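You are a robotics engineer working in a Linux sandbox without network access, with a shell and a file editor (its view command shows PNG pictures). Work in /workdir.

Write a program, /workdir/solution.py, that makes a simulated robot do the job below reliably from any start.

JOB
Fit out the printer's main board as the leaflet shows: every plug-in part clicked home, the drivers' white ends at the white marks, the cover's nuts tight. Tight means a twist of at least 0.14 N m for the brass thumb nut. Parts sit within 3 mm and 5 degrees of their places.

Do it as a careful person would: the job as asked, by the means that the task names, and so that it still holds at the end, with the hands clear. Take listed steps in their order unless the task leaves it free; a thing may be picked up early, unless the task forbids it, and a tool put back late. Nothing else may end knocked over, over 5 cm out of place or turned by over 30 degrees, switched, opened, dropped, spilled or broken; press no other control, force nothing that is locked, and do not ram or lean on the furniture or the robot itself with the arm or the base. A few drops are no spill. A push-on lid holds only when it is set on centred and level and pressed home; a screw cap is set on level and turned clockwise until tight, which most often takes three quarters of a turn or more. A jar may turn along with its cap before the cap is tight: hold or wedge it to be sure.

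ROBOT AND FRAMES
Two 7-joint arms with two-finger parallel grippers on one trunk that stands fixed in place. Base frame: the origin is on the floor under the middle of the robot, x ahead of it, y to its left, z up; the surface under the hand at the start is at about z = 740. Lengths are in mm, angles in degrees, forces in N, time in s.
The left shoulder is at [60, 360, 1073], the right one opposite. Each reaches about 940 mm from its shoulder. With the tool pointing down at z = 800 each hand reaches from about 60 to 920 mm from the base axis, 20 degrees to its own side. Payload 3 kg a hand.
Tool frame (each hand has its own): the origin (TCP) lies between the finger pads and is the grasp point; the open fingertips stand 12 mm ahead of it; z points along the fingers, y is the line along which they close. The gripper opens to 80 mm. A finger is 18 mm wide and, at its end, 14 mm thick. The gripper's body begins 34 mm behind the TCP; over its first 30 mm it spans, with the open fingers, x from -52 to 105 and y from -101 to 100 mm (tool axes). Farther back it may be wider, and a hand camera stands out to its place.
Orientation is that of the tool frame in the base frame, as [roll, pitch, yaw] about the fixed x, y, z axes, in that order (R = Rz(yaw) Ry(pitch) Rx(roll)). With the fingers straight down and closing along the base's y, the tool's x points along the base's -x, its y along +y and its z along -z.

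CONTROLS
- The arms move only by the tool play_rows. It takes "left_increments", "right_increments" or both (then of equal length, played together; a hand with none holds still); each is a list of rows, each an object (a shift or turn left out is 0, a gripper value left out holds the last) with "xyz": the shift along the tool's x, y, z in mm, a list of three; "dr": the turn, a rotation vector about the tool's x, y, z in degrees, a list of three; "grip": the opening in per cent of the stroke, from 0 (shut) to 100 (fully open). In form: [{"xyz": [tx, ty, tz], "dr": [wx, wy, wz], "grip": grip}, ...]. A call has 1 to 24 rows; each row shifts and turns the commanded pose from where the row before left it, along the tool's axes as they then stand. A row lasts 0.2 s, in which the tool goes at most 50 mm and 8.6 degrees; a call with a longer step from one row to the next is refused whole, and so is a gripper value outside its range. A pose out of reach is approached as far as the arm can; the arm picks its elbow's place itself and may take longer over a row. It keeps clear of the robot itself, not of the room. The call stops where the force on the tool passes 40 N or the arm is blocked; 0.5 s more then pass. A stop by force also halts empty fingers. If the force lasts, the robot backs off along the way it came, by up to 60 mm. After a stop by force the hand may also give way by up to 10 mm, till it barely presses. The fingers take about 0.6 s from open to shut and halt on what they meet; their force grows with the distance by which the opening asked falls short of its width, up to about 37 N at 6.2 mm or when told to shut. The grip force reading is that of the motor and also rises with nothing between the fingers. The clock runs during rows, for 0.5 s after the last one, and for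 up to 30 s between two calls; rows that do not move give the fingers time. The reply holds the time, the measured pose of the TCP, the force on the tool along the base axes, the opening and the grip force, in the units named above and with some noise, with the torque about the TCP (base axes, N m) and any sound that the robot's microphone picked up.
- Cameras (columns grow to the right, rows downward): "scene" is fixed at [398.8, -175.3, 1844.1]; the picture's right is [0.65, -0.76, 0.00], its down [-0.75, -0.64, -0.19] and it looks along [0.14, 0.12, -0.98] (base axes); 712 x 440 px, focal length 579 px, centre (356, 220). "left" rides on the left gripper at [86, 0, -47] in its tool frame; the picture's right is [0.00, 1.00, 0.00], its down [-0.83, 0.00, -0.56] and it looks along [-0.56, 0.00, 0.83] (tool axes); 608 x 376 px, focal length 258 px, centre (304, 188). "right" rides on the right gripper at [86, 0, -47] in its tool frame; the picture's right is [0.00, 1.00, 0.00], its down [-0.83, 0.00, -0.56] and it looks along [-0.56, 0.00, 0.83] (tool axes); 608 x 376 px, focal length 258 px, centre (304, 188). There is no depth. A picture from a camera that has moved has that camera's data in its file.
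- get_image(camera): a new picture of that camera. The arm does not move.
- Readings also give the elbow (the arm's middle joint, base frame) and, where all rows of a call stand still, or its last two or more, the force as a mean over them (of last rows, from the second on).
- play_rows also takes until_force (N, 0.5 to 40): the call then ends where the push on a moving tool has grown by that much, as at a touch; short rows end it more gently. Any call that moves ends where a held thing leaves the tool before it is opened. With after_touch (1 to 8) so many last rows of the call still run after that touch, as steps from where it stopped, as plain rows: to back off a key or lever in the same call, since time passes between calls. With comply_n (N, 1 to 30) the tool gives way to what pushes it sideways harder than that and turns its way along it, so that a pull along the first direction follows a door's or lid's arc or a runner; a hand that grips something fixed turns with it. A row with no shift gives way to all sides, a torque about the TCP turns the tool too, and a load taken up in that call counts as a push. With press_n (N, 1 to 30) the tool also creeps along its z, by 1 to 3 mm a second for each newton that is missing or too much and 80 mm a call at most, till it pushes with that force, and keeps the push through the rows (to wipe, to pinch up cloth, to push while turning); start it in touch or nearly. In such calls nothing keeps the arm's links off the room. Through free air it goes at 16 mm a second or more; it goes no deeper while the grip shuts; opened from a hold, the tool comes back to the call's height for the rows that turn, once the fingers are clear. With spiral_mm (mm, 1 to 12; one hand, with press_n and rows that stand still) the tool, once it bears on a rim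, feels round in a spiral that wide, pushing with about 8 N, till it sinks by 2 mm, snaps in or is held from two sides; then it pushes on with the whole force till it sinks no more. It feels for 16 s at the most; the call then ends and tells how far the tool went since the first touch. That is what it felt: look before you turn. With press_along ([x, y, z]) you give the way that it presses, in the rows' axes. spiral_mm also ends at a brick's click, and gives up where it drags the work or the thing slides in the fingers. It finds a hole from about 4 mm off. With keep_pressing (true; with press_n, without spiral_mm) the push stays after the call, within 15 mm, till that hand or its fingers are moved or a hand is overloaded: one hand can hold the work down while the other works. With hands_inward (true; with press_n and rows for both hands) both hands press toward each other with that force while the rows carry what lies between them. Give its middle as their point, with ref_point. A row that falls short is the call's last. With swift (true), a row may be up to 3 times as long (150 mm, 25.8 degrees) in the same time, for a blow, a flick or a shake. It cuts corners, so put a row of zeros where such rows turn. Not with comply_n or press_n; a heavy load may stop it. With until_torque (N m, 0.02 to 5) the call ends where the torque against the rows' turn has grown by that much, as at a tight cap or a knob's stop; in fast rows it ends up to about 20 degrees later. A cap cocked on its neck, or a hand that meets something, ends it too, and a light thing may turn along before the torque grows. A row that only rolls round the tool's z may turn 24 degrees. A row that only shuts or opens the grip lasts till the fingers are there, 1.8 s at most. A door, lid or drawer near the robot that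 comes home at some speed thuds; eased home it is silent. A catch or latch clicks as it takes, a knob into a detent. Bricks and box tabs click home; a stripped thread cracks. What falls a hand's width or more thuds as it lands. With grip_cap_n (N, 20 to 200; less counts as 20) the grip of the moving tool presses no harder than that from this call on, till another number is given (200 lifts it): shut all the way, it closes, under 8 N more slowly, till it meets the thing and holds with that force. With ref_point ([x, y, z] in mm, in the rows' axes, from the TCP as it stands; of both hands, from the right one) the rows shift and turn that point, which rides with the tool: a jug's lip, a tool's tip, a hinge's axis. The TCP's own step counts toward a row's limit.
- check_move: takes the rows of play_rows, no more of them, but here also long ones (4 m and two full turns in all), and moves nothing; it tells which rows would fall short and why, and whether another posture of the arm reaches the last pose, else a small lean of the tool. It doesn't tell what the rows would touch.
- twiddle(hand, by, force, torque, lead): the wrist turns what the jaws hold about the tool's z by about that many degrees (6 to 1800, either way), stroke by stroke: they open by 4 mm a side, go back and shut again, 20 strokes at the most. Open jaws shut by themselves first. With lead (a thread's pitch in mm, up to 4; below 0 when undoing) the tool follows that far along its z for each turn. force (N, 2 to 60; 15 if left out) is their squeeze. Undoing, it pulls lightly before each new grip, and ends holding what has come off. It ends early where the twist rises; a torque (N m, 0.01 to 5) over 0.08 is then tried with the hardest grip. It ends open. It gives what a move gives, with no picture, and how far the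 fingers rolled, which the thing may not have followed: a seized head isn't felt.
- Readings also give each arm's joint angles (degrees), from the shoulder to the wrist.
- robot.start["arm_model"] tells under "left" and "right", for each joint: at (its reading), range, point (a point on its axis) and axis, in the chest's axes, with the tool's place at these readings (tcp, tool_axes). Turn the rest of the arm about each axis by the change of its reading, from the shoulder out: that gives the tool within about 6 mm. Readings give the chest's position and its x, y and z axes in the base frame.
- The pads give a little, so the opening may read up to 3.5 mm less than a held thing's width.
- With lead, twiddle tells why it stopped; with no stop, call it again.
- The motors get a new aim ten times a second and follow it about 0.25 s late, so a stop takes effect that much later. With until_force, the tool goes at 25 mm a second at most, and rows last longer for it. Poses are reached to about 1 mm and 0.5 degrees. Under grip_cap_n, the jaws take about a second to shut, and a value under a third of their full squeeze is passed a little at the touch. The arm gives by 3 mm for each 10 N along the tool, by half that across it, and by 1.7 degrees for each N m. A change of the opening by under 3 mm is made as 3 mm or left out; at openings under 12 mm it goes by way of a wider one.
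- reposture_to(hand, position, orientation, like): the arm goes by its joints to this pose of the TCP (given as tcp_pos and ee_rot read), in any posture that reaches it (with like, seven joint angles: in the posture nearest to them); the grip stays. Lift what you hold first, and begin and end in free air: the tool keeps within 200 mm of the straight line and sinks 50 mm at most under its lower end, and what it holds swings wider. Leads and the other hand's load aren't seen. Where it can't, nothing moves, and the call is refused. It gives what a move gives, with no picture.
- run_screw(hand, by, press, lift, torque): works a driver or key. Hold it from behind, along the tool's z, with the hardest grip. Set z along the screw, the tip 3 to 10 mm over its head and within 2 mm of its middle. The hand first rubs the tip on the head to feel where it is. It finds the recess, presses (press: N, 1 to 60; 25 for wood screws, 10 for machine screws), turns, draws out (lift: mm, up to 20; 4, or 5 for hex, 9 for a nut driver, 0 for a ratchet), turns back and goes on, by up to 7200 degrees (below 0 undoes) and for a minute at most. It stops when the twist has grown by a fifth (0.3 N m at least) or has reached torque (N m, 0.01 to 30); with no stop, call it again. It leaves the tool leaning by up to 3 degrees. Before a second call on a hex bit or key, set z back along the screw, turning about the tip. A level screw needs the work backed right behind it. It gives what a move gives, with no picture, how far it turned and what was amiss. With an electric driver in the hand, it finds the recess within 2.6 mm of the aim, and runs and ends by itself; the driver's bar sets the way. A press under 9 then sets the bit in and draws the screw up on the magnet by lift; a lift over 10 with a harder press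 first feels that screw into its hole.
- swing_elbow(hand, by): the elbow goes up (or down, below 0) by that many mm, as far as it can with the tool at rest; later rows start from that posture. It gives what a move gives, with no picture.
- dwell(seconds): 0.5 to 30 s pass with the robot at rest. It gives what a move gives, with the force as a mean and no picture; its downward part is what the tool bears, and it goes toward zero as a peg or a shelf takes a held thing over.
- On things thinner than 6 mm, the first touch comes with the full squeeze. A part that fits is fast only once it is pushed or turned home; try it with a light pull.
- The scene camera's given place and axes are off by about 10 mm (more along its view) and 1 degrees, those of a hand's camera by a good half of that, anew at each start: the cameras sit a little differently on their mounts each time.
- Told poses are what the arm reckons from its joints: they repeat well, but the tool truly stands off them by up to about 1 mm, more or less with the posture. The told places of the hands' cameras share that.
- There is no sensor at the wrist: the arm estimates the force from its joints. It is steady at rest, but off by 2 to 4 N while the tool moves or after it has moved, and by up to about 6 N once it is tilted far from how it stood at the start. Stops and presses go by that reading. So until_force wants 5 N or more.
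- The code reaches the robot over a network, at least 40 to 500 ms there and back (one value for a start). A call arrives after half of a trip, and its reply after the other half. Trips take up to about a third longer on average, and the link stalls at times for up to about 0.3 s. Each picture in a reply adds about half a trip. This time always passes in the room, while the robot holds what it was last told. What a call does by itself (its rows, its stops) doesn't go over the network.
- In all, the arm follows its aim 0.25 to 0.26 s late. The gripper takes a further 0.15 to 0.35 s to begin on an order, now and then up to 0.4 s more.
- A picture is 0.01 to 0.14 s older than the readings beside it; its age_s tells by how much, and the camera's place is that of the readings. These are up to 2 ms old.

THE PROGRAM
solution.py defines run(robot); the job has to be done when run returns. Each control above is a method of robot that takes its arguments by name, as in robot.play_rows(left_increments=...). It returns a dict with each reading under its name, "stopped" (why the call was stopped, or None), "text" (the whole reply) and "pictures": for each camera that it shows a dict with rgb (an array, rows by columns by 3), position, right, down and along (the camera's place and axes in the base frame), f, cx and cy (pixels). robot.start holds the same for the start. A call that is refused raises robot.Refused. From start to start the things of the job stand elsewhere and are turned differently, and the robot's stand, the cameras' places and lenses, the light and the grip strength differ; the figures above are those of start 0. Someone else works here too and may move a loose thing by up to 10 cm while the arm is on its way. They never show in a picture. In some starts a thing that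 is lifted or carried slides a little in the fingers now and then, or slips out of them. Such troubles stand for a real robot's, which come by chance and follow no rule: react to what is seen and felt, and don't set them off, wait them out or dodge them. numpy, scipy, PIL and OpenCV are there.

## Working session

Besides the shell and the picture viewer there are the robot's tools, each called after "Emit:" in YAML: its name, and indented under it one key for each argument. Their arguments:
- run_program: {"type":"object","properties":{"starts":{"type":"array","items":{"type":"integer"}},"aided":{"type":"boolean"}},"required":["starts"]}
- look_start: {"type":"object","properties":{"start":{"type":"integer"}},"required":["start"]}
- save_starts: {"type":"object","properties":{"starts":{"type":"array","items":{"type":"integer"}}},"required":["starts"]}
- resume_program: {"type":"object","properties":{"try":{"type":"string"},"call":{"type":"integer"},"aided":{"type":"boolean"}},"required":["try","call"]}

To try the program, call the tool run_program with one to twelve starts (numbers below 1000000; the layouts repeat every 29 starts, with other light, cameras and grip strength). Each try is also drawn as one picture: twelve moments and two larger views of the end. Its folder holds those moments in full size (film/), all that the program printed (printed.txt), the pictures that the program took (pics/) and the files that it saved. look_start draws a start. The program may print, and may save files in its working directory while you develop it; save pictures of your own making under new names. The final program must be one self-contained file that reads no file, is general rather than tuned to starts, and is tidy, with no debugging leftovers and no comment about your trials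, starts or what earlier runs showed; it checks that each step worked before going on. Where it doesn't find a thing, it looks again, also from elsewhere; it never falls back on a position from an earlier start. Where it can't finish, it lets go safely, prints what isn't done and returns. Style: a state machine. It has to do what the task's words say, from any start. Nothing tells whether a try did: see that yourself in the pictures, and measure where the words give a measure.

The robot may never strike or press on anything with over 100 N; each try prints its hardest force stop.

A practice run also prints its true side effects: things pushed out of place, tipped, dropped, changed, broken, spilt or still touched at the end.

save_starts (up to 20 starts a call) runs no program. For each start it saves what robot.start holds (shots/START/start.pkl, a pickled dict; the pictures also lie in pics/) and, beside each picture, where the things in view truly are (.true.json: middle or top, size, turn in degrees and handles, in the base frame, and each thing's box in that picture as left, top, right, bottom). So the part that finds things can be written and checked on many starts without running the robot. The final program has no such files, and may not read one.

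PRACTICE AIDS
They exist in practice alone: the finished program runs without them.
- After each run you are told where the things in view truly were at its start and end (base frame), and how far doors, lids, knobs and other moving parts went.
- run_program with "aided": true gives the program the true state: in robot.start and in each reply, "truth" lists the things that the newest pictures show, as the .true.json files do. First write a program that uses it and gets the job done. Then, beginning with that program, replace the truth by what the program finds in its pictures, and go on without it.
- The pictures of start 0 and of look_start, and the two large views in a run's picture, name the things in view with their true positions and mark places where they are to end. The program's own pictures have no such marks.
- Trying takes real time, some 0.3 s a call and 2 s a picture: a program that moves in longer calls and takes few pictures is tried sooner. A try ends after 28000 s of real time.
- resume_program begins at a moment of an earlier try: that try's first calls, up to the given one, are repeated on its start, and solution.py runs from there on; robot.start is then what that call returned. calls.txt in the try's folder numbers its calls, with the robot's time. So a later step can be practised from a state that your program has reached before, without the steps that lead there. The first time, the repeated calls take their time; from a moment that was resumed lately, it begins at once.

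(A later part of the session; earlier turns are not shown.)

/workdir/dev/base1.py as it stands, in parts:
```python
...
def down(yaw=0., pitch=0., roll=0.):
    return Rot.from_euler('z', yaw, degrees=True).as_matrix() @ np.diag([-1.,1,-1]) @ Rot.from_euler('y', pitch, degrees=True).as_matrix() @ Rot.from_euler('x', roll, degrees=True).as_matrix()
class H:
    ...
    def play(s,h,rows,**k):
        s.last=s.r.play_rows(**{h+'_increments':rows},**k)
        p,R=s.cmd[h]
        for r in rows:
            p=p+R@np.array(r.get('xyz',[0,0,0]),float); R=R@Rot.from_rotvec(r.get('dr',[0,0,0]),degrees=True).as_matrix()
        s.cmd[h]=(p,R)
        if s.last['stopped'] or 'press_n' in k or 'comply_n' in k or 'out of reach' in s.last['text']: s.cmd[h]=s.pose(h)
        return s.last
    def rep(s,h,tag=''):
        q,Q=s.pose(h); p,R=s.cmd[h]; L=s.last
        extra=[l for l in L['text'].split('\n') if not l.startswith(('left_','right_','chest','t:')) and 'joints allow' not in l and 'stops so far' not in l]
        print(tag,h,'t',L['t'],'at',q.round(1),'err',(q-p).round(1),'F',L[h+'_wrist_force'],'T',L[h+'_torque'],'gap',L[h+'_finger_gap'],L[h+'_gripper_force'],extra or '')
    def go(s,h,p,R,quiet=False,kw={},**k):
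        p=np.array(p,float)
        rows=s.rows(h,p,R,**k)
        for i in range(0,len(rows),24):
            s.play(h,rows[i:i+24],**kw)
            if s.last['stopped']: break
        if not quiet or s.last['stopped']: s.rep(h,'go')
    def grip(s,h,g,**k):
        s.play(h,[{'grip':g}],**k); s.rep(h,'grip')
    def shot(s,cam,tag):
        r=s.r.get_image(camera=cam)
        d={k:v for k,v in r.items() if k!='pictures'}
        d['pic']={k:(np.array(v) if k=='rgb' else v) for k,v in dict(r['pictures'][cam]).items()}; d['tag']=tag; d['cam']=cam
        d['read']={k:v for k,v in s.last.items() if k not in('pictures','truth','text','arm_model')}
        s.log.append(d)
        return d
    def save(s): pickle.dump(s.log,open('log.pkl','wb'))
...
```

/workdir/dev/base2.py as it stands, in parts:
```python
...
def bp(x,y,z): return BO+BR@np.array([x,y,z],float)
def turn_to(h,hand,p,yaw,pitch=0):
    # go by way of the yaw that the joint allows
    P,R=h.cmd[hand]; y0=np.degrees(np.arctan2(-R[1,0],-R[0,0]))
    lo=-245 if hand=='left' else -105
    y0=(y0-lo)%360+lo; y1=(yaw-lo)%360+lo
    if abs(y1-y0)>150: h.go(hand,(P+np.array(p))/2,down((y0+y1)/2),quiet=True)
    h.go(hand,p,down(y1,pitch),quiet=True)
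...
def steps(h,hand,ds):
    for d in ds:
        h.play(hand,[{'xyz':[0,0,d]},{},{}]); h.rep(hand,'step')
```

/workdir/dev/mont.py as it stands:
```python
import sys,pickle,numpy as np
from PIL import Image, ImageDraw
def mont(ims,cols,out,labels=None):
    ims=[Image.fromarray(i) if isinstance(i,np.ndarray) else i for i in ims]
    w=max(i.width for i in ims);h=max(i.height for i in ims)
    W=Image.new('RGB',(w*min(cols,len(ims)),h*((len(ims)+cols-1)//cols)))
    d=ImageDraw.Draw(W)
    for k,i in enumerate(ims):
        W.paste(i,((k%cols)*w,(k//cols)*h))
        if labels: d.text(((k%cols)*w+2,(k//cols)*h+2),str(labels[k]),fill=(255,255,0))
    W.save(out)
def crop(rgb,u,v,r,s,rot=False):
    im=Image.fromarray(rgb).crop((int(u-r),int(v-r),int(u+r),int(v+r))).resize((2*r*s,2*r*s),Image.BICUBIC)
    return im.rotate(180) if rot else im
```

View /workdir/tmp/m.png

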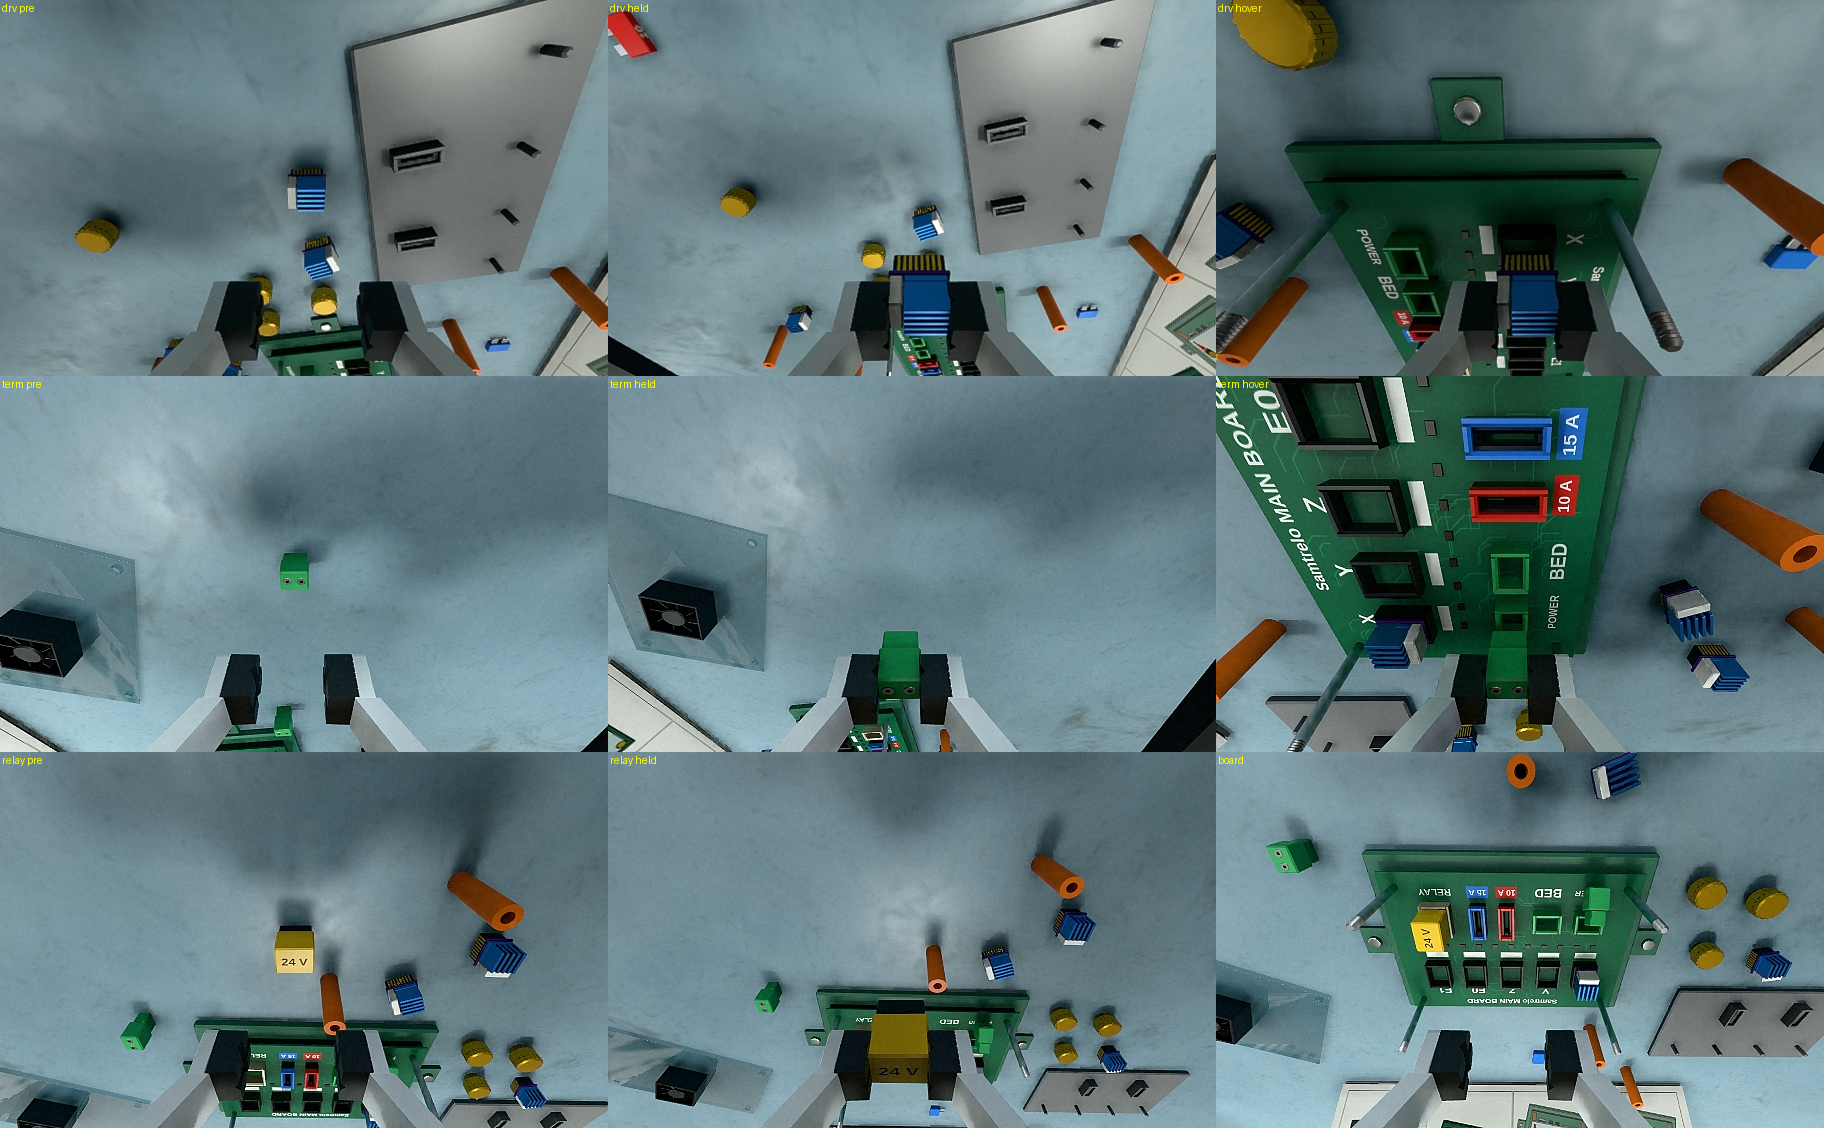

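```bash
cd /workdir; python3 -c "
import sys; sys.path.insert(0,'dev')
from mont import *
import pickle
L=pickle.load(open('runs/004_start0/log.pkl','rb'))
ims=[crop(d['pic']['rgb'],304,188,50,6) for d in L if d['tag'] in('fuse','drv')]
mont(ims,3,'tmp/m.png')
ims=[]
for s in range(12):
    st=pickle.load(open(f'shots/{s}/start.pkl','rb'))
    ims.append(np.array(st['pictures']['left']['rgb']))
mont(ims,3,'tmp/m2.png',list(range(12)))
"
```

```text
(no output)
```

View /workdir/tmp/m.png

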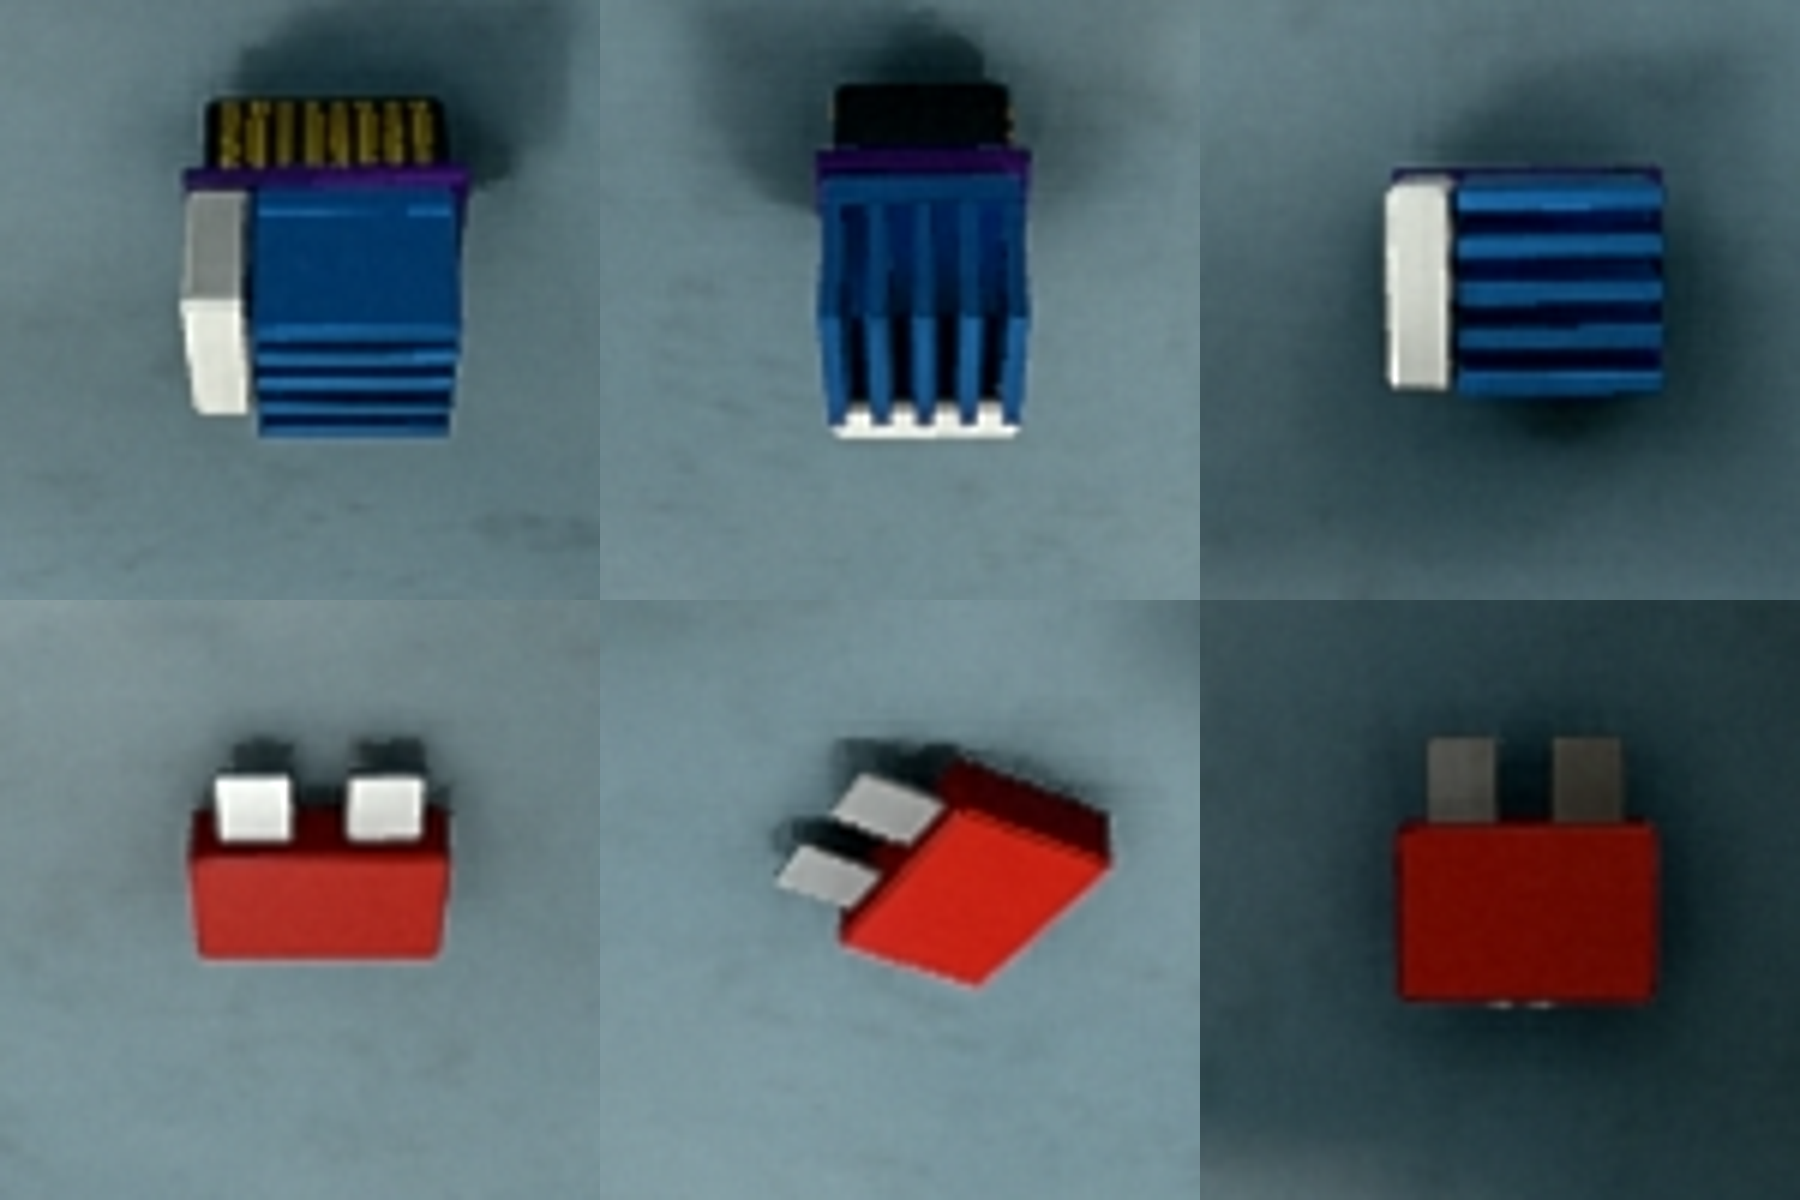

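View /workdir/tmp/m2.png

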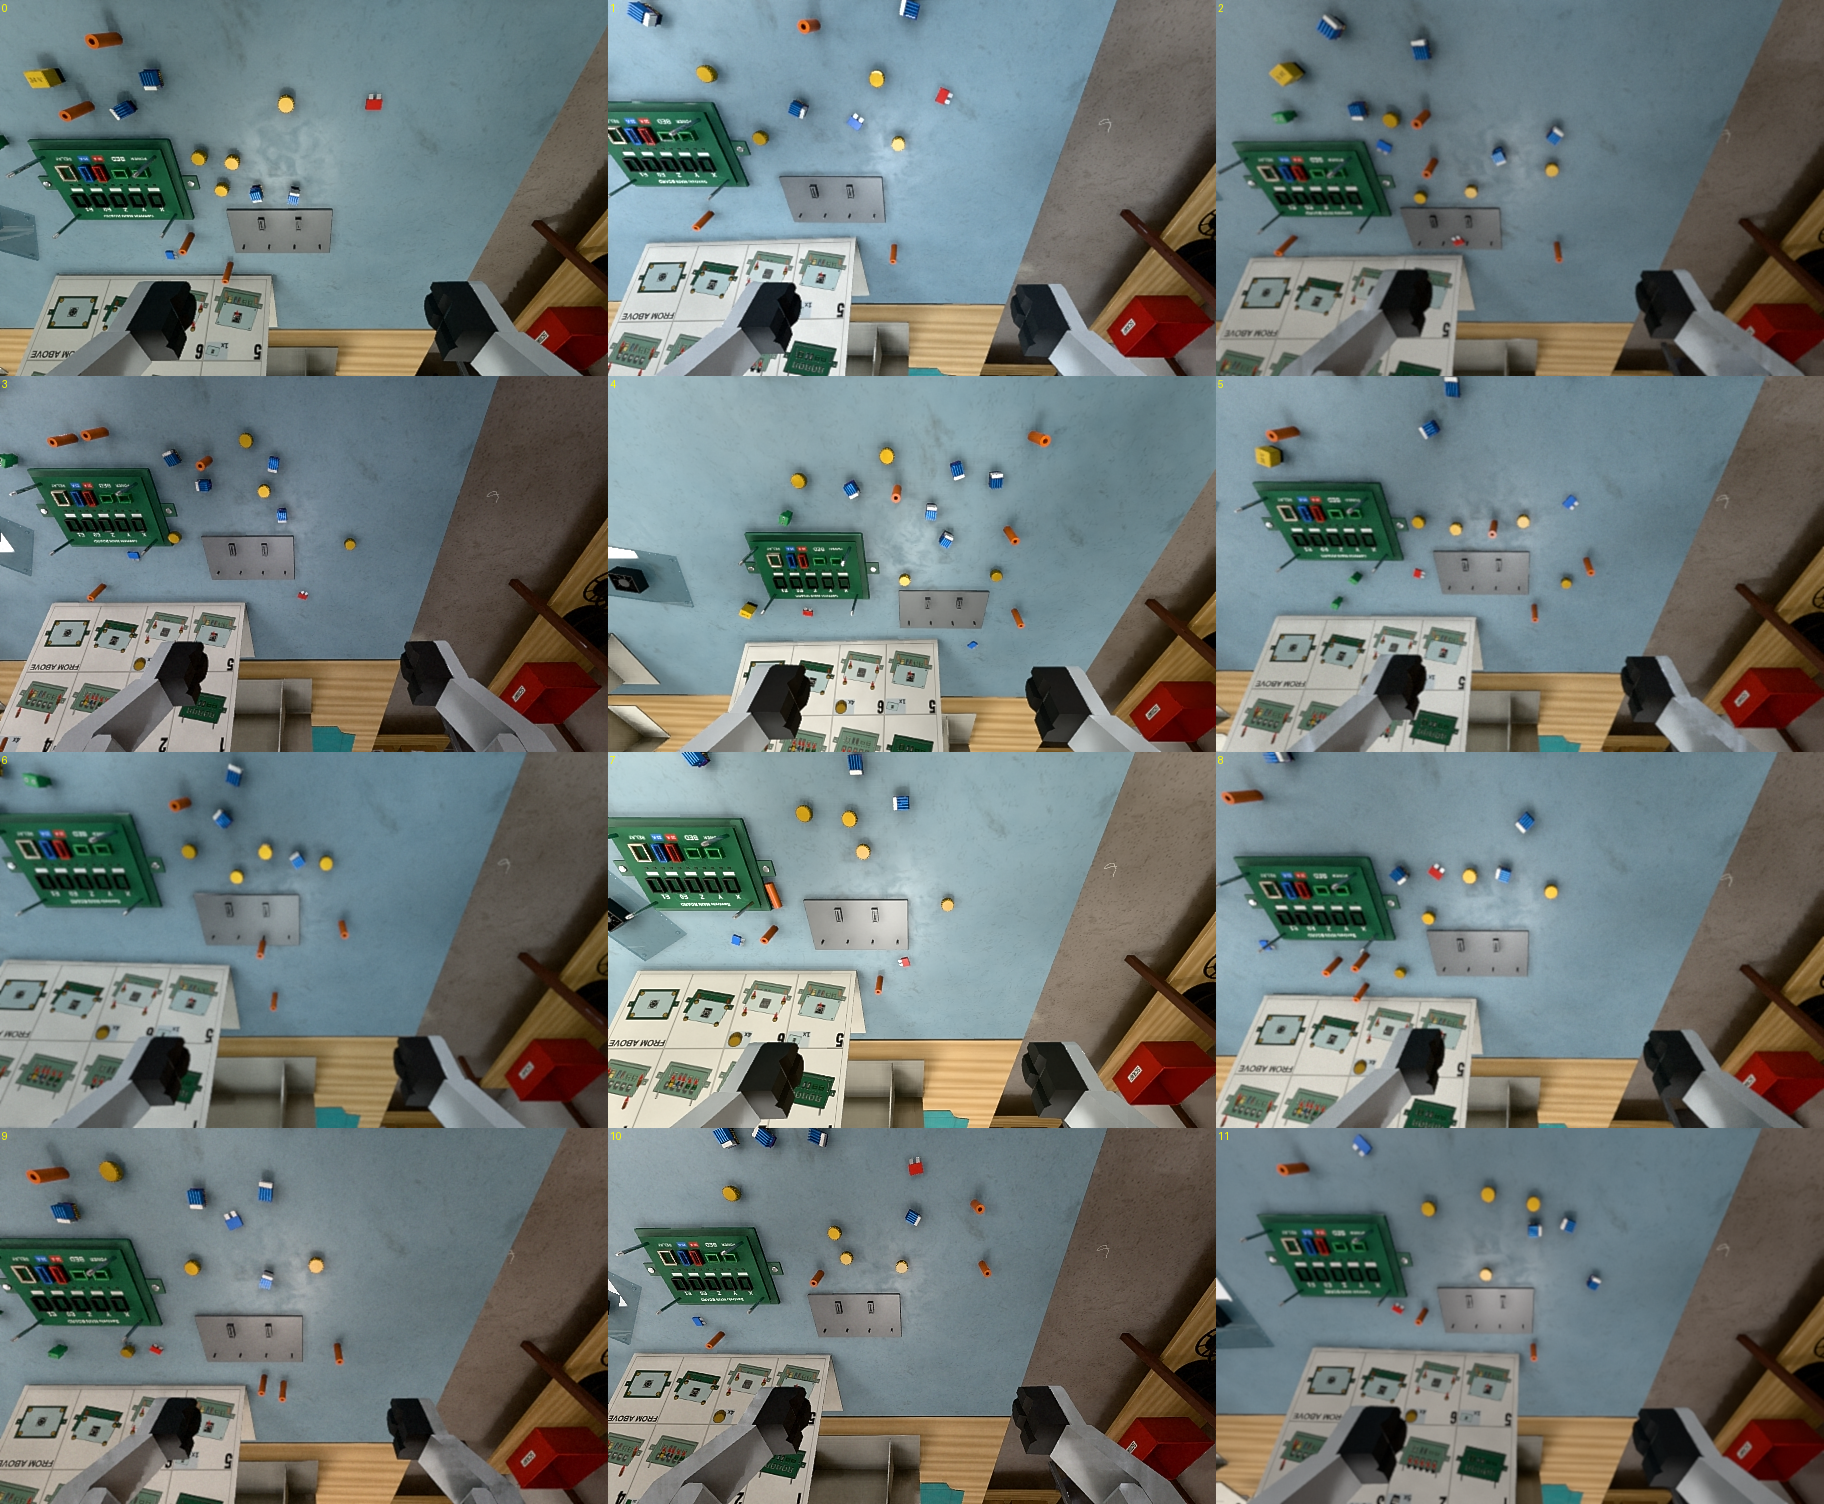

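```bash
cd /workdir; cat dev/base1.py dev/base2.py > solution.py; cat >> solution.py <<'EOF'
def find(robot,name):
    return [t for t in robot.start['truth'] if t['name']==name]
def run(robot):
    h=H(robot); t0=time.time()
    print('wall',time.time())
    f=find(robot,'red fuse')[0]; print(f)
    c=np.array(f['centre']); a=np.radians(f['yaw']); d=np.array([np.cos(a),np.sin(a),0])
    h.go('right',[450,-380,1000],down())
    p=c-7*d
    turn_to(h,'left',[p[0],p[1],830],f['yaw'])
    h.play('left',[{'grip':(19+10)/.8}])
    h.go('left',[p[0],p[1],790],down(f['yaw'])); h.shot('left','pre')
    h.go('left',[p[0],p[1],756],down(f['yaw']),step=20)
    steps(h,'left',[1,1,1,1,1,-1.5])
    h.grip('left',0)
    h.go('left',[p[0],p[1],800],down(f['yaw']),step=20); h.shot('left','held')
    P=np.array([470,0,900.])
    turn_to(h,'left',[470,120,900],-90)
    RA=down(-90,45); RB=down(90,45)
    h.go('left',P,RA)
    turn_to(h,'right',[470,-250,950],90)
    h.play('right',[{'grip':(19+8)/.8}])
    F=P+RA@np.array([-7,0,10.])      # fuse centre
    zb=RB[:,2]
    h.go('right',F-zb*80,RB); h.shot('right','far'); h.shot('left','far')
    for s in (50,30,22,18,16):
        rows=h.rows('right',F-zb*s,RB,step=10)
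        print(s,robot.check_move(right_increments=rows)['text'])
        h.go('right',F-zb*s,RB,step=10)
    h.shot('right','near'); h.shot('left','near')
    h.grip('right',0); h.rep('left')
    h.grip('left',35); h.rep('right')
    h.go('left',P-RA[:,2]*80,RA,step=20); h.shot('right','taken')
    h.go('left',[450,380,1000],down(-90))
    h.go('right',[520,-100,900],down(90)); h.shot('right','taken')
    if abs(c[0]-513)<1 and abs(c[1]-241)<1:
        h.go('right',bp(-28,-3,70),down(90+BYAW))
        h.go('right',bp(-28,-3,40),down(90+BYAW),step=15); h.shot('right','hover')
        h.go('right',bp(-28,-3,36),down(90+BYAW),step=15)
        steps(h,'right',[2,2,2,2,2])
        h.play('right',[{}]*6,press_n=20); h.rep('right','press'); h.shot('right','in')
        h.grip('right',35)
        h.go('right',bp(-28,-3,60),down(90+BYAW),step=15); h.shot('right','after')
    h.save(); print('wall',time.time())
EOF
```

```text
(no output)
```

Emit:
run_program:
  starts: [0,1,10]
  aided: true

```text
start 0: the program crashed; ended at 27 s after 23 calls; force stops 0; side effects: cb red fuse is still touched; picture: runs/012_start0/film.png
truly, at the start (base frame, mm): spacer sleeve middle [739.0, -41.0, 760.0], turned -103.0 degrees; spacer sleeve middle [814.0, 14.0, 760.0], turned -5.0 degrees; spacer sleeve middle [444.0, -50.0, 760.0], turned 152.0 degrees; spacer sleeve middle [517.0, -114.0, 760.0], turned -98.0 degrees; fan cover middle [710.0, -392.0, 752.0], turned 63.0 degrees; motor driver middle [375.0, 191.0, 751.0], turned 35.0 degrees; motor driver middle [648.0, 139.0, 751.0], turned -103.0 degrees; motor driver middle [644.0, 84.0, 751.0], turned 100.0 degrees; motor driver middle [484.0, -19.0, 751.0], turned 89.0 degrees; motor driver middle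 [519.0, -65.0, 751.0], turned 22.0 degrees; terminal block middle [519.0, -426.0, 751.0], turned 171.0 degrees; terminal block middle [561.0, -252.0, 751.0], turned 0.0 degrees; red fuse middle [513.0, 241.0, 743.0], turned 0.0 degrees; blue fuse middle [787.0, -88.0, 743.0], turned -93.0 degrees; yellow relay middle [481.0, -138.0, 753.0], turned 2.0 degrees; brass thumb nut middle [512.0, 133.0, 748.0], turned 129.0 degrees
truly, at the end (base frame, mm): spacer sleeve middle [739.0, -41.0, 760.0], turned -103.0 degrees; spacer sleeve middle [814.0, 14.0, 760.0], turned -5.0 degrees; spacer sleeve middle [444.0, -50.0, 760.0], turned 152.0 degrees; spacer sleeve middle [517.0, -114.0, 760.0], turned -98.0 degrees; fan cover middle [710.0, -392.0, 752.0], turned 63.0 degrees; motor driver middle [375.0, 191.0, 751.0], turned 35.0 degrees; motor driver middle [648.0, 139.0, 751.0], turned -103.0 degrees; motor driver middle [644.0, 84.0, 751.0], turned 100.0 degrees; motor driver middle [484.0, -19.0, 751.0], turned 89.0 degrees; motor driver middle [519.0, -65.0, 751.0], turned 22.0 degrees; terminal block middle [519.0, -426.0, 751.0], turned 171.0 degrees; terminal block middle [561.0, -252.0, 751.0], turned 0.0 degrees; red fuse middle [470.0, 2.0, 888.0], turned 90.0 degrees; blue fuse middle [787.0, -88.0, 743.0], turned -93.0 degrees; yellow relay middle [481.0, -138.0, 753.0], turned 2.0 degrees; brass thumb nut middle [512.0, 133.0, 748.0], turned 129.0 degrees
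wall 1798094147.2285044
{'name': 'red fuse', 'centre': [513.0, 241.0, 743.0], 'size': [5.0, 19.0, 20.0], 'yaw': 0.0, 'tilt': 90, 'foot_top_z': [740.0, 745.0]}
go right t 1.2 at [ 450.  -379.9  999.9] err [-0.   0.1 -0.1] F [1.5, 0.4, 1.2] T [-0.17, 0.21, 0.04] gap 80.1 0.1 
go left t 5.1 at [505.8 240.9 789.9] err [-0.2 -0.1 -0.1] F [0.9, 0.9, -1.1] T [-0.06, 0.19, 0.28] gap 28.6 0.0 
go left t 6.3 at [505.7 241.5 756. ] err [-0.3  0.5  0. ] F [1.9, 0.2, 0.4] T [0.19, 0.05, 0.34] gap 28.6 0.0 
step left t 7.5 at [506.4 240.9 755.3] err [ 0.4 -0.1  0.3] F [1.3, 0.7, 0.3] T [0.12, -0.01, 0.3] gap 28.6 0.0 
step left t 8.7 at [506.5 240.9 754.4] err [ 0.5 -0.1  0.4] F [0.8, 0.9, 0.2] T [0.06, -0.05, 0.3] gap 28.6 0.1 
step left t 10.0 at [506.7 241.2 753.2] err [0.7 0.2 0.2] F [0.8, 0.3, -0.2] T [0.12, -0.01, 0.3] gap 28.6 0.1 
step left t 11.2 at [506.4 241.  752.5] err [0.4 0.  0.5] F [0.4, 0.0, -0.2] T [0.15, -0.05, 0.33] gap 28.6 0.0 
step left t 12.4 at [506.4 241.  752.5] err [0.4 0.  1.5] F [-0.3, 0.1, 1.9] T [0.16, -0.03, 0.34] gap 28.6 0.1 
step left t 13.7 at [506.4 241.  752.5] err [0.4 0.  0. ] F [0.5, 0.0, -0.5] T [0.14, -0.05, 0.32] gap 28.6 0.1 
grip left t 14.9 at [506.4 241.  752.5] err [0.4 0.  0. ] F [0.5, -0.1, -0.8] T [0.16, -0.06, 0.32] gap 17.7 37.1 
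go left t 16.1 at [505.3 241.2 799.7] err [-0.7  0.2 -0.3] F [0.5, 0.3, -1.0] T [0.16, -0.03, 0.18] gap 17.7 36.9 
go left t 21.4 at [470.1  -0.4 899.5] err [ 0.1 -0.4 -0.5] F [1.1, 1.6, -0.6] T [-0.07, 0.25, 0.32] gap 17.7 37.6 
go right t 26.9 at [ 468.1 -264.3  954.7] err [0. 0. 0.] F [-0.3, -1.9, 1.1] T [0.15, -0.14, -0.04] gap 27.3 0.1 ['right hand out of reach, approached as far as the arm can: row 1 (row 1: the arm would meet the other arm; short by 40.0 mm and 6.0 degrees)']
Traceback (most recent call last):
  File "solution.py", line 113, in run
    print(s,robot.check_move(right_increments=rows)['text'])
            ~~~~~~~~~~~~~~~~^^^^^^^^^^^^^^^^^^^^^^^
Refused: the rows must be a list of 1 to 24 entries

start 1: the program crashed; ended at 32 s after 23 calls; force stops 0; side effects: cb red fuse is still touched; picture: runs/012_start1/film.png
truly, at the start (base frame, mm): spacer sleeve middle [846.0, 213.0, 760.0], turned -10.0 degrees; spacer sleeve middle [470.0, 134.0, 760.0], turned 122.0 degrees; spacer sleeve middle [514.0, -206.0, 760.0], turned 47.0 degrees; spacer sleeve middle [763.0, -120.0, 760.0], turned 80.0 degrees; fan cover middle [710.0, -409.0, 752.0], turned 172.0 degrees; motor driver middle [455.0, 246.0, 751.0], turned -16.0 degrees; motor driver middle [390.0, 95.0, 751.0], turned 91.0 degrees; motor driver middle [566.0, 94.0, 751.0], turned 151.0 degrees; motor driver middle [460.0, -53.0, 751.0], turned 140.0 degrees; motor driver middle [411.0, -117.0, 751.0], turned 153.0 degrees; terminal block middle [604.0, -230.0, 751.0], turned 45.0 degrees; terminal block middle [526.0, -167.0, 751.0], turned 178.0 degrees; red fuse middle [552.0, 292.0, 743.0], turned -111.0 degrees; blue fuse middle [587.0, 168.0, 743.0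], turned -38.0 degrees; yellow relay middle [520.0, -408.0, 753.0], turned 171.0 degrees; brass thumb nut middle [528.0, 204.0, 748.0], turned 73.0 degrees
truly, at the end (base frame, mm): spacer sleeve middle [846.0, 213.0, 760.0], turned -10.0 degrees; spacer sleeve middle [470.0, 134.0, 760.0], turned 122.0 degrees; spacer sleeve middle [514.0, -206.0, 760.0], turned 47.0 degrees; spacer sleeve middle [763.0, -120.0, 760.0], turned 80.0 degrees; fan cover middle [710.0, -409.0, 752.0], turned 172.0 degrees; motor driver middle [455.0, 246.0, 751.0], turned -16.0 degrees; motor driver middle [390.0, 95.0, 751.0], turned 91.0 degrees; motor driver middle [566.0, 94.0, 751.0], turned 151.0 degrees; motor driver middle [460.0, -53.0, 751.0], turned 140.0 degrees; motor driver middle [411.0, -117.0, 751.0], turned 153.0 degrees; terminal block middle [604.0, -230.0, 751.0], turned 45.0 degrees; terminal block middle [526.0, -167.0, 751.0], turned 178.0 degrees; red fuse middle [470.0, 2.0, 888.0], turned 90.0 degrees; blue fuse middle [587.0, 168.0, 743.0], turned -38.0 degrees; brass thumb nut middle [528.0, 204.0, 748.0], turned 73.0 degrees; brass thumb nut middle [617.0, 229.0, 748.0], turned 131.0 degrees
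wall 1798094150.0021079
{'name': 'red fuse', 'centre': [552.0, 292.0, 743.0], 'size': [5.0, 19.0, 20.0], 'yaw': -111.0, 'tilt': 90, 'foot_top_z': [740.0, 745.0]}
go right t 1.7 at [ 449.8 -380.2 1000.2] err [-0.2 -0.2  0.2] F [-1.2, 0.4, -0.7] T [-0.19, -0.15, 0.08] gap 79.9 0.0 
go left t 8.0 at [554.1 297.9 790.8] err [-0.4 -0.6  0.8] F [-1.5, 2.4, 0.9] T [-0.24, -0.42, -0.04] gap 28.9 0.1 
go left t 9.7 at [554.4 299.3 756.3] err [-0.1  0.8  0.3] F [-0.3, 2.1, 1.6] T [-0.16, -0.31, 0.17] gap 28.9 0.1 
step left t 11.0 at [555.1 298.6 755.4] err [0.6 0.1 0.4] F [-0.5, 2.0, 1.0] T [-0.22, -0.24, 0.08] gap 28.9 0.1 
step left t 12.4 at [555.2 299.  754.4] err [0.7 0.5 0.4] F [-1.2, 1.4, 0.4] T [-0.09, -0.37, 0.09] gap 28.9 0.1 
step left t 13.8 at [555.2 298.7 753.3] err [0.7 0.2 0.3] F [-0.9, 2.1, 0.5] T [-0.11, -0.37, -0.03] gap 28.9 0.1 
step left t 15.3 at [555.3 298.7 753.1] err [0.8 0.2 1.1] F [-0.7, 2.0, 2.5] T [-0.1, -0.32, -0.05] gap 28.9 0.0 
step left t 16.7 at [555.2 298.8 753.1] err [0.7 0.3 2.1] F [0.9, 2.1, 4.7] T [-0.1, -0.27, -0.07] gap 28.9 0.1 
step left t 18.0 at [555.  298.8 753.1] err [0.5 0.3 0.6] F [-0.8, 2.2, 0.1] T [-0.04, -0.33, -0.06] gap 28.9 0.1 
grip left t 19.4 at [555.1 298.8 753.2] err [0.6 0.3 0.7] F [-0.5, 2.1, -0.2] T [-0.04, -0.31, -0.05] gap 17.8 41.9 
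go left t 20.8 at [554.7 298.5 800.8] err [ 0.2 -0.   0.8] F [0.1, 2.8, -0.4] T [-0.28, -0.19, -0.07] gap 17.8 42.4 
go left t 25.0 at [469.9   0.4 901. ] err [-0.1  0.4  1. ] F [-1.1, 1.2, 0.8] T [0.0, -0.13, -0.11] gap 17.8 42.2 
go right t 31.1 at [ 468.1 -263.1  954.6] err [0. 0. 0.] F [-0.8, -1.6, -0.2] T [0.2, -0.18, 0.11] gap 27.0 0.2 ['right hand out of reach, approached as far as the arm can: row 1 (row 1: the arm would meet the other arm; short by 40.0 mm and 6.0 degrees)']
Traceback (most recent call last):
  File "solution.py", line 113, in run
    print(s,robot.check_move(right_increments=rows)['text'])
            ~~~~~~~~~~~~~~~~^^^^^^^^^^^^^^^^^^^^^^^
Refused: the rows must be a list of 1 to 24 entries

start 10: the program crashed; ended at 31 s after 23 calls; force stops 0; side effects: cb red fuse is still touched; picture: runs/012_start10/film.png
truly, at the start (base frame, mm): spacer sleeve middle [625.0, 342.0, 760.0], turned 147.0 degrees; spacer sleeve middle [529.0, 317.0, 760.0], turned -125.0 degrees; spacer sleeve middle [773.0, -168.0, 760.0], turned 23.0 degrees; spacer sleeve middle [640.0, 63.0, 760.0], turned 62.0 degrees; fan cover middle [695.0, -369.0, 752.0], turned -38.0 degrees; motor driver middle [382.0, 181.0, 751.0], turned 75.0 degrees; motor driver middle [545.0, 225.0, 751.0], turned 150.0 degrees; motor driver middle [445.0, 103.0, 751.0], turned 157.0 degrees; motor driver middle [444.0, 33.0, 751.0], turned -42.0 degrees; motor driver middle [444.0, -16.0, 751.0], turned 108.0 degrees; terminal block middle [562.0, -386.0, 751.0], turned -126.0 degrees; terminal block middle [415.0, -386.0, 751.0], turned -134.0 degrees; red fuse middle [479.0, 228.0, 743.0], turned 10.0 degrees; blue fuse middle [740.0, -197.0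, 743.0], turned -87.0 degrees; yellow relay middle [480.0, -441.0, 753.0], turned -99.0 degrees; brass thumb nut middle [625.0, 205.0, 748.0], turned -27.0 degrees
truly, at the end (base frame, mm): spacer sleeve middle [625.0, 342.0, 760.0], turned 147.0 degrees; spacer sleeve middle [529.0, 317.0, 760.0], turned -125.0 degrees; spacer sleeve middle [773.0, -168.0, 760.0], turned 23.0 degrees; spacer sleeve middle [640.0, 63.0, 760.0], turned 62.0 degrees; fan cover middle [695.0, -369.0, 752.0], turned -38.0 degrees; motor driver middle [382.0, 181.0, 751.0], turned 75.0 degrees; motor driver middle [545.0, 225.0, 751.0], turned 150.0 degrees; motor driver middle [445.0, 103.0, 751.0], turned 157.0 degrees; motor driver middle [444.0, 33.0, 751.0], turned -42.0 degrees; motor driver middle [444.0, -16.0, 751.0], turned 108.0 degrees; terminal block middle [562.0, -386.0, 751.0], turned -126.0 degrees; terminal block middle [415.0, -386.0, 751.0], turned -134.0 degrees; red fuse middle [470.0, 2.0, 888.0], turned 90.0 degrees; blue fuse middle [740.0, -197.0, 743.0], turned -87.0 degrees; yellow relay middle [480.0, -441.0, 753.0], turned -99.0 degrees; brass thumb nut middle [625.0, 205.0, 748.0], turned -27.0 degrees
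wall 1798094150.0326777
{'name': 'red fuse', 'centre': [479.0, 228.0, 743.0], 'size': [5.0, 19.0, 20.0], 'yaw': 10.0, 'tilt': 90, 'foot_top_z': [740.0, 745.0]}
go right t 1.9 at [ 449.  -380.2  999.8] err [-1.  -0.2 -0.2] F [1.7, -0.3, -0.2] T [-0.08, 0.13, 0.05] gap 79.9 0.0 
go left t 6.5 at [472.1 226.4 790. ] err [-0.  -0.4  0. ] F [-1.2, 1.5, -1.6] T [-0.19, -0.27, 0.18] gap 28.4 0.1 
go left t 7.9 at [471.6 226.9 755.2] err [-0.5  0.1 -0.8] F [-1.3, 1.4, -1.4] T [-0.16, -0.12, 0.2] gap 28.4 0.1 
step left t 9.3 at [471.7 227.  754.6] err [-0.4  0.2 -0.4] F [-0.4, 1.4, -0.3] T [-0.14, -0.01, 0.23] gap 28.4 0.1 
step left t 10.6 at [471.6 226.8 753.8] err [-0.5  0.  -0.2] F [-0.3, -0.1, -0.8] T [0.0, -0.03, 0.16] gap 28.4 0.0 
step left t 11.9 at [471.8 226.8 752.4] err [-0.3  0.  -0.6] F [-1.1, 0.1, 0.6] T [-0.04, -0.13, 0.25] gap 28.4 0.1 
step left t 13.3 at [471.8 226.9 752.1] err [-0.3  0.1  0.1] F [-0.7, 0.4, 2.0] T [-0.08, -0.1, 0.27] gap 28.4 0.0 
step left t 14.6 at [471.8 226.9 752.1] err [-0.3  0.1  1.1] F [-0.8, 0.4, 2.9] T [-0.06, -0.11, 0.28] gap 28.4 0.1 
step left t 15.9 at [471.7 226.9 752.2] err [-0.4  0.1 -0.3] F [-1.0, 0.3, 0.1] T [-0.03, -0.08, 0.27] gap 28.4 0.0 
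grip left t 17.3 at [471.9 226.8 752.2] err [-0.2  0.  -0.3] F [-0.6, 0.1, -0.2] T [-0.04, -0.08, 0.27] gap 17.6 38.4 
go left t 18.6 at [471.8 227.3 799.6] err [-0.3  0.5 -0.4] F [0.0, 3.1, -2.2] T [-0.4, -0.07, 0.28] gap 17.6 39.4 
go left t 25.0 at [470.6   0.4 899.6] err [ 0.6  0.4 -0.4] F [-1.6, 1.2, 0.7] T [-0.13, -0.06, -0.06] gap 17.6 39.0 
go right t 30.4 at [ 468.  -262.9  954.8] err [0. 0. 0.] F [1.7, -2.4, 0.1] T [0.22, 0.05, 0.01] gap 27.0 0.0 ['right hand out of reach, approached as far as the arm can: row 1 (row 1: the arm would meet the other arm; short by 40.0 mm and 6.0 degrees)']
Traceback (most recent call last):
  File "solution.py", line 113, in run
    print(s,robot.check_move(right_increments=rows)['text'])
            ~~~~~~~~~~~~~~~~^^^^^^^^^^^^^^^^^^^^^^^
Refused: the rows must be a list of 1 to 24 entries
```

```bash
cd /workdir; sed -i 's/RA=down(-90,45); RB=down(90,45)/RA=down(-90,-45); RB=down(90,-45)/' solution.py
```

```text
(no output)
```

Emit:
run_program:
  starts: [0]
  aided: true

```text
start 0: the program ran to its end; ended at 58 s after 55 calls; force stops 0; side effects: none; picture: runs/013_start0/film.png
truly, at the start (base frame, mm): spacer sleeve middle [739.0, -41.0, 760.0], turned -103.0 degrees; spacer sleeve middle [814.0, 14.0, 760.0], turned -5.0 degrees; spacer sleeve middle [444.0, -50.0, 760.0], turned 152.0 degrees; spacer sleeve middle [517.0, -114.0, 760.0], turned -98.0 degrees; fan cover middle [710.0, -392.0, 752.0], turned 63.0 degrees; motor driver middle [375.0, 191.0, 751.0], turned 35.0 degrees; motor driver middle [648.0, 139.0, 751.0], turned -103.0 degrees; motor driver middle [644.0, 84.0, 751.0], turned 100.0 degrees; motor driver middle [484.0, -19.0, 751.0], turned 89.0 degrees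; motor driver middle [519.0, -65.0, 751.0], turned 22.0 degrees; terminal block middle [519.0, -426.0, 751.0], turned 171.0 degrees; terminal block middle [561.0, -252.0, 751.0], turned 0.0 degrees; red fuse middle [513.0, 241.0, 743.0], turned 0.0 degrees; blue fuse middle [787.0, -88.0, 743.0], turned -93.0 degrees; yellow relay middle [481.0, -138.0, 753.0], turned 2.0 degrees; brass thumb nut middle [512.0, 133.0, 748.0], turned 129.0 degrees
truly, at the end (base frame, mm): spacer sleeve middle [739.0, -41.0, 760.0], turned -103.0 degrees; spacer sleeve middle [814.0, 14.0, 760.0], turned -5.0 degrees; spacer sleeve middle [444.0, -50.0, 760.0], turned 152.0 degrees; spacer sleeve middle [517.0, -114.0, 760.0], turned -98.0 degrees; fan cover middle [710.0, -392.0, 752.0], turned 63.0 degrees; motor driver middle [375.0, 191.0, 751.0], turned 35.0 degrees; motor driver middle [648.0, 139.0, 751.0], turned -103.0 degrees; motor driver middle [644.0, 84.0, 751.0], turned 100.0 degrees; motor driver middle [484.0, -19.0, 751.0], turned 89.0 degrees; motor driver middle [519.0, -65.0, 751.0], turned 22.0 degrees; terminal block middle [519.0, -426.0, 751.0], turned 171.0 degrees; terminal block middle [561.0, -252.0, 751.0], turned 0.0 degrees; red fuse middle [602.0, -123.0, 765.0], turned -90.0 degrees; blue fuse middle [787.0, -88.0, 743.0], turned -93.0 degrees; yellow relay middle [481.0, -138.0, 753.0], turned 2.0 degrees; brass thumb nut middle [512.0, 133.0, 748.0], turned 129.0 degrees
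 1.2] T [-0.15, -0.04, 0.03] gap 27.3 0.0 
18 every row is in reach
go right t 33.2 at [469.9 -24.5 910.2] err [-0.1  0.2 -0.4] F [0.0, 0.5, 1.2] T [-0.27, -0.13, 0.12] gap 27.3 0.1 
16 every row is in reach
go right t 34.1 at [470.2 -23.3 909. ] err [ 0.2  0.  -0.2] F [-0.8, 0.1, 0.2] T [-0.11, 0.02, 0.01] gap 27.3 0.0 
grip right t 35.7 at [470.1 -23.4 909. ] err [ 0.1 -0.1 -0.2] F [-1.3, 0.1, 0.6] T [-0.14, -0.01, 0.01] gap 17.7 37.2 
 left t 35.7 at [470.1  -0.1 899.5] err [ 0.1 -0.1 -0.5] F [0.1, -2.2, -4.8] T [-0.11, -0.14, 0.46] gap 17.7 36.9 
grip left t 37.0 at [470.1  -0.1 899.5] err [ 0.1 -0.1 -0.5] F [-0.2, -2.3, -4.7] T [-0.12, -0.12, 0.44] gap 27.8 0.1 
 right t 37.0 at [470.2 -23.4 909. ] err [ 0.2 -0.1 -0.2] F [-0.9, 0.0, 0.6] T [-0.13, -0.02, 0.02] gap 17.7 36.6 
go left t 38.4 at [469.4  56.5 955.5] err [-0.6 -0.1 -1.1] F [1.2, 1.2, -2.2] T [-0.26, -0.1, 0.01] gap 27.8 0.1 
go left t 40.8 at [450.1 380.2 999.6] err [ 0.1  0.2 -0.4] F [1.2, 1.6, -1.4] T [-0.09, 0.02, 0.21] gap 27.8 0.0 
go right t 42.7 at [519.6 -99.8 899.7] err [-0.4  0.2 -0.3] F [-0.9, 0.7, 1.7] T [-0.19, -0.04, 0.32] gap 17.7 36.9 
go right t 44.2 at [ 601.5 -122.8  826.1] err [ 0.1 -0.1 -0.2] F [0.3, -0.5, 2.7] T [0.04, -0.09, -0.01] gap 17.7 36.9 
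go right t 45.4 at [ 601.5 -123.4  795.6] err [ 0.1 -0.7 -0.7] F [0.0, -0.8, 0.9] T [0.02, 0.06, -0.05] gap 17.7 37.3 
go right t 46.4 at [ 601.5 -123.3  792.4] err [ 0.1 -0.6  0.1] F [0.8, -0.6, 1.9] T [0.01, 0.15, 0.11] gap 17.7 37.5 
step right t 47.6 at [ 602.2 -123.   790.9] err [ 0.8 -0.3  0.6] F [2.9, -2.0, 4.8] T [-0.27, -0.02, -0.04] gap 17.7 36.5 
step right t 48.9 at [ 602.3 -123.   789.6] err [ 0.9 -0.3  1.3] F [2.5, -2.1, 6.6] T [-0.17, 0.06, 0.06] gap 17.7 36.6 
step right t 50.1 at [ 602.3 -123.   788.8] err [ 0.9 -0.3  2.5] F [1.3, -2.4, 8.7] T [-0.24, -0.11, -0.02] gap 17.7 37.1 
step right t 51.4 at [ 602.2 -123.1  787.8] err [ 0.8 -0.4  3.5] F [0.0, -2.7, 10.7] T [-0.1, -0.19, 0.03] gap 17.7 37.3 
step right t 52.6 at [ 602.  -123.2  786.9] err [ 0.6 -0.5  4.6] F [-1.3, -3.6, 13.4] T [0.03, -0.21, 0.1] gap 17.7 37.1 
press right t 54.4 at [ 602.2 -123.   781.7] err [0. 0. 0.] F [-4.9, -4.5, 20.7] T [-0.13, 0.04, -0.1] gap 17.7 37.0 ['heard: snap']
grip right t 56.5 at [ 602.  -123.1  781.7] err [-0.2 -0.1  0. ] F [-0.5, 0.4, 2.5] T [-0.09, -0.03, -0.1] gap 27.8 0.1 
go right t 57.7 at [ 600.5 -122.4  808.4] err [-0.9  0.3 -7.9] F [-0.4, -0.1, 1.4] T [0.04, 0.0, -0.22] gap 27.8 0.0 
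wall 1798094286.5221264
```

```bash
cd /workdir; head -24 runs/013_start0/printed.txt | tail -12; python3 -c "
import sys; sys.path.insert(0,'dev')
from mont import *
import pickle
L=pickle.load(open('runs/013_start0/log.pkl','rb'))
mont([d['pic']['rgb'] for d in L],3,'tmp/m.png',[d['tag']+' '+d['cam'] for d in L])
"
```

```text
go left t 16.4 at [506.1 241.3 800.2] err [0.1 0.3 0.2] F [-0.3, 1.4, -1.0] T [-0.06, -0.12, 0.07] gap 17.7 36.9 
go left t 21.5 at [470.3  -0.4 899.4] err [ 0.3 -0.4 -0.6] F [0.2, 1.5, -2.6] T [-0.39, 0.09, 0.35] gap 17.7 36.2 
go right t 28.0 at [470.2 -68.3 954.2] err [ 0.2  0.3 -0.2] F [0.0, -0.7, 0.2] T [0.09, 0.17, 0.03] gap 27.3 0.1 
50 every row is in reach
go right t 29.9 at [469.9 -47.1 932.5] err [-0.1  0.3 -0.7] F [0.8, -0.5, 0.8] T [-0.16, -0.08, 0.27] gap 27.3 0.1 
30 every row is in reach
go right t 31.3 at [469.8 -33.4 919. ] err [-0.2 -0.2 -0.1] F [1.0, 0.1, 1.2] T [-0.17, 0.01, 0.05] gap 27.3 0.0 
22 every row is in reach
go right t 32.2 at [469.7 -27.1 913.1] err [-0.3  0.5 -0.3] F [0.3, 0.2, 1.2] T [-0.15, -0.04, 0.03] gap 27.3 0.0 
18 every row is in reach
go right t 33.2 at [469.9 -24.5 910.2] err [-0.1  0.2 -0.4] F [0.0, 0.5, 1.2] T [-0.27, -0.13, 0.12] gap 27.3 0.1 
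16 every row is in reach
```

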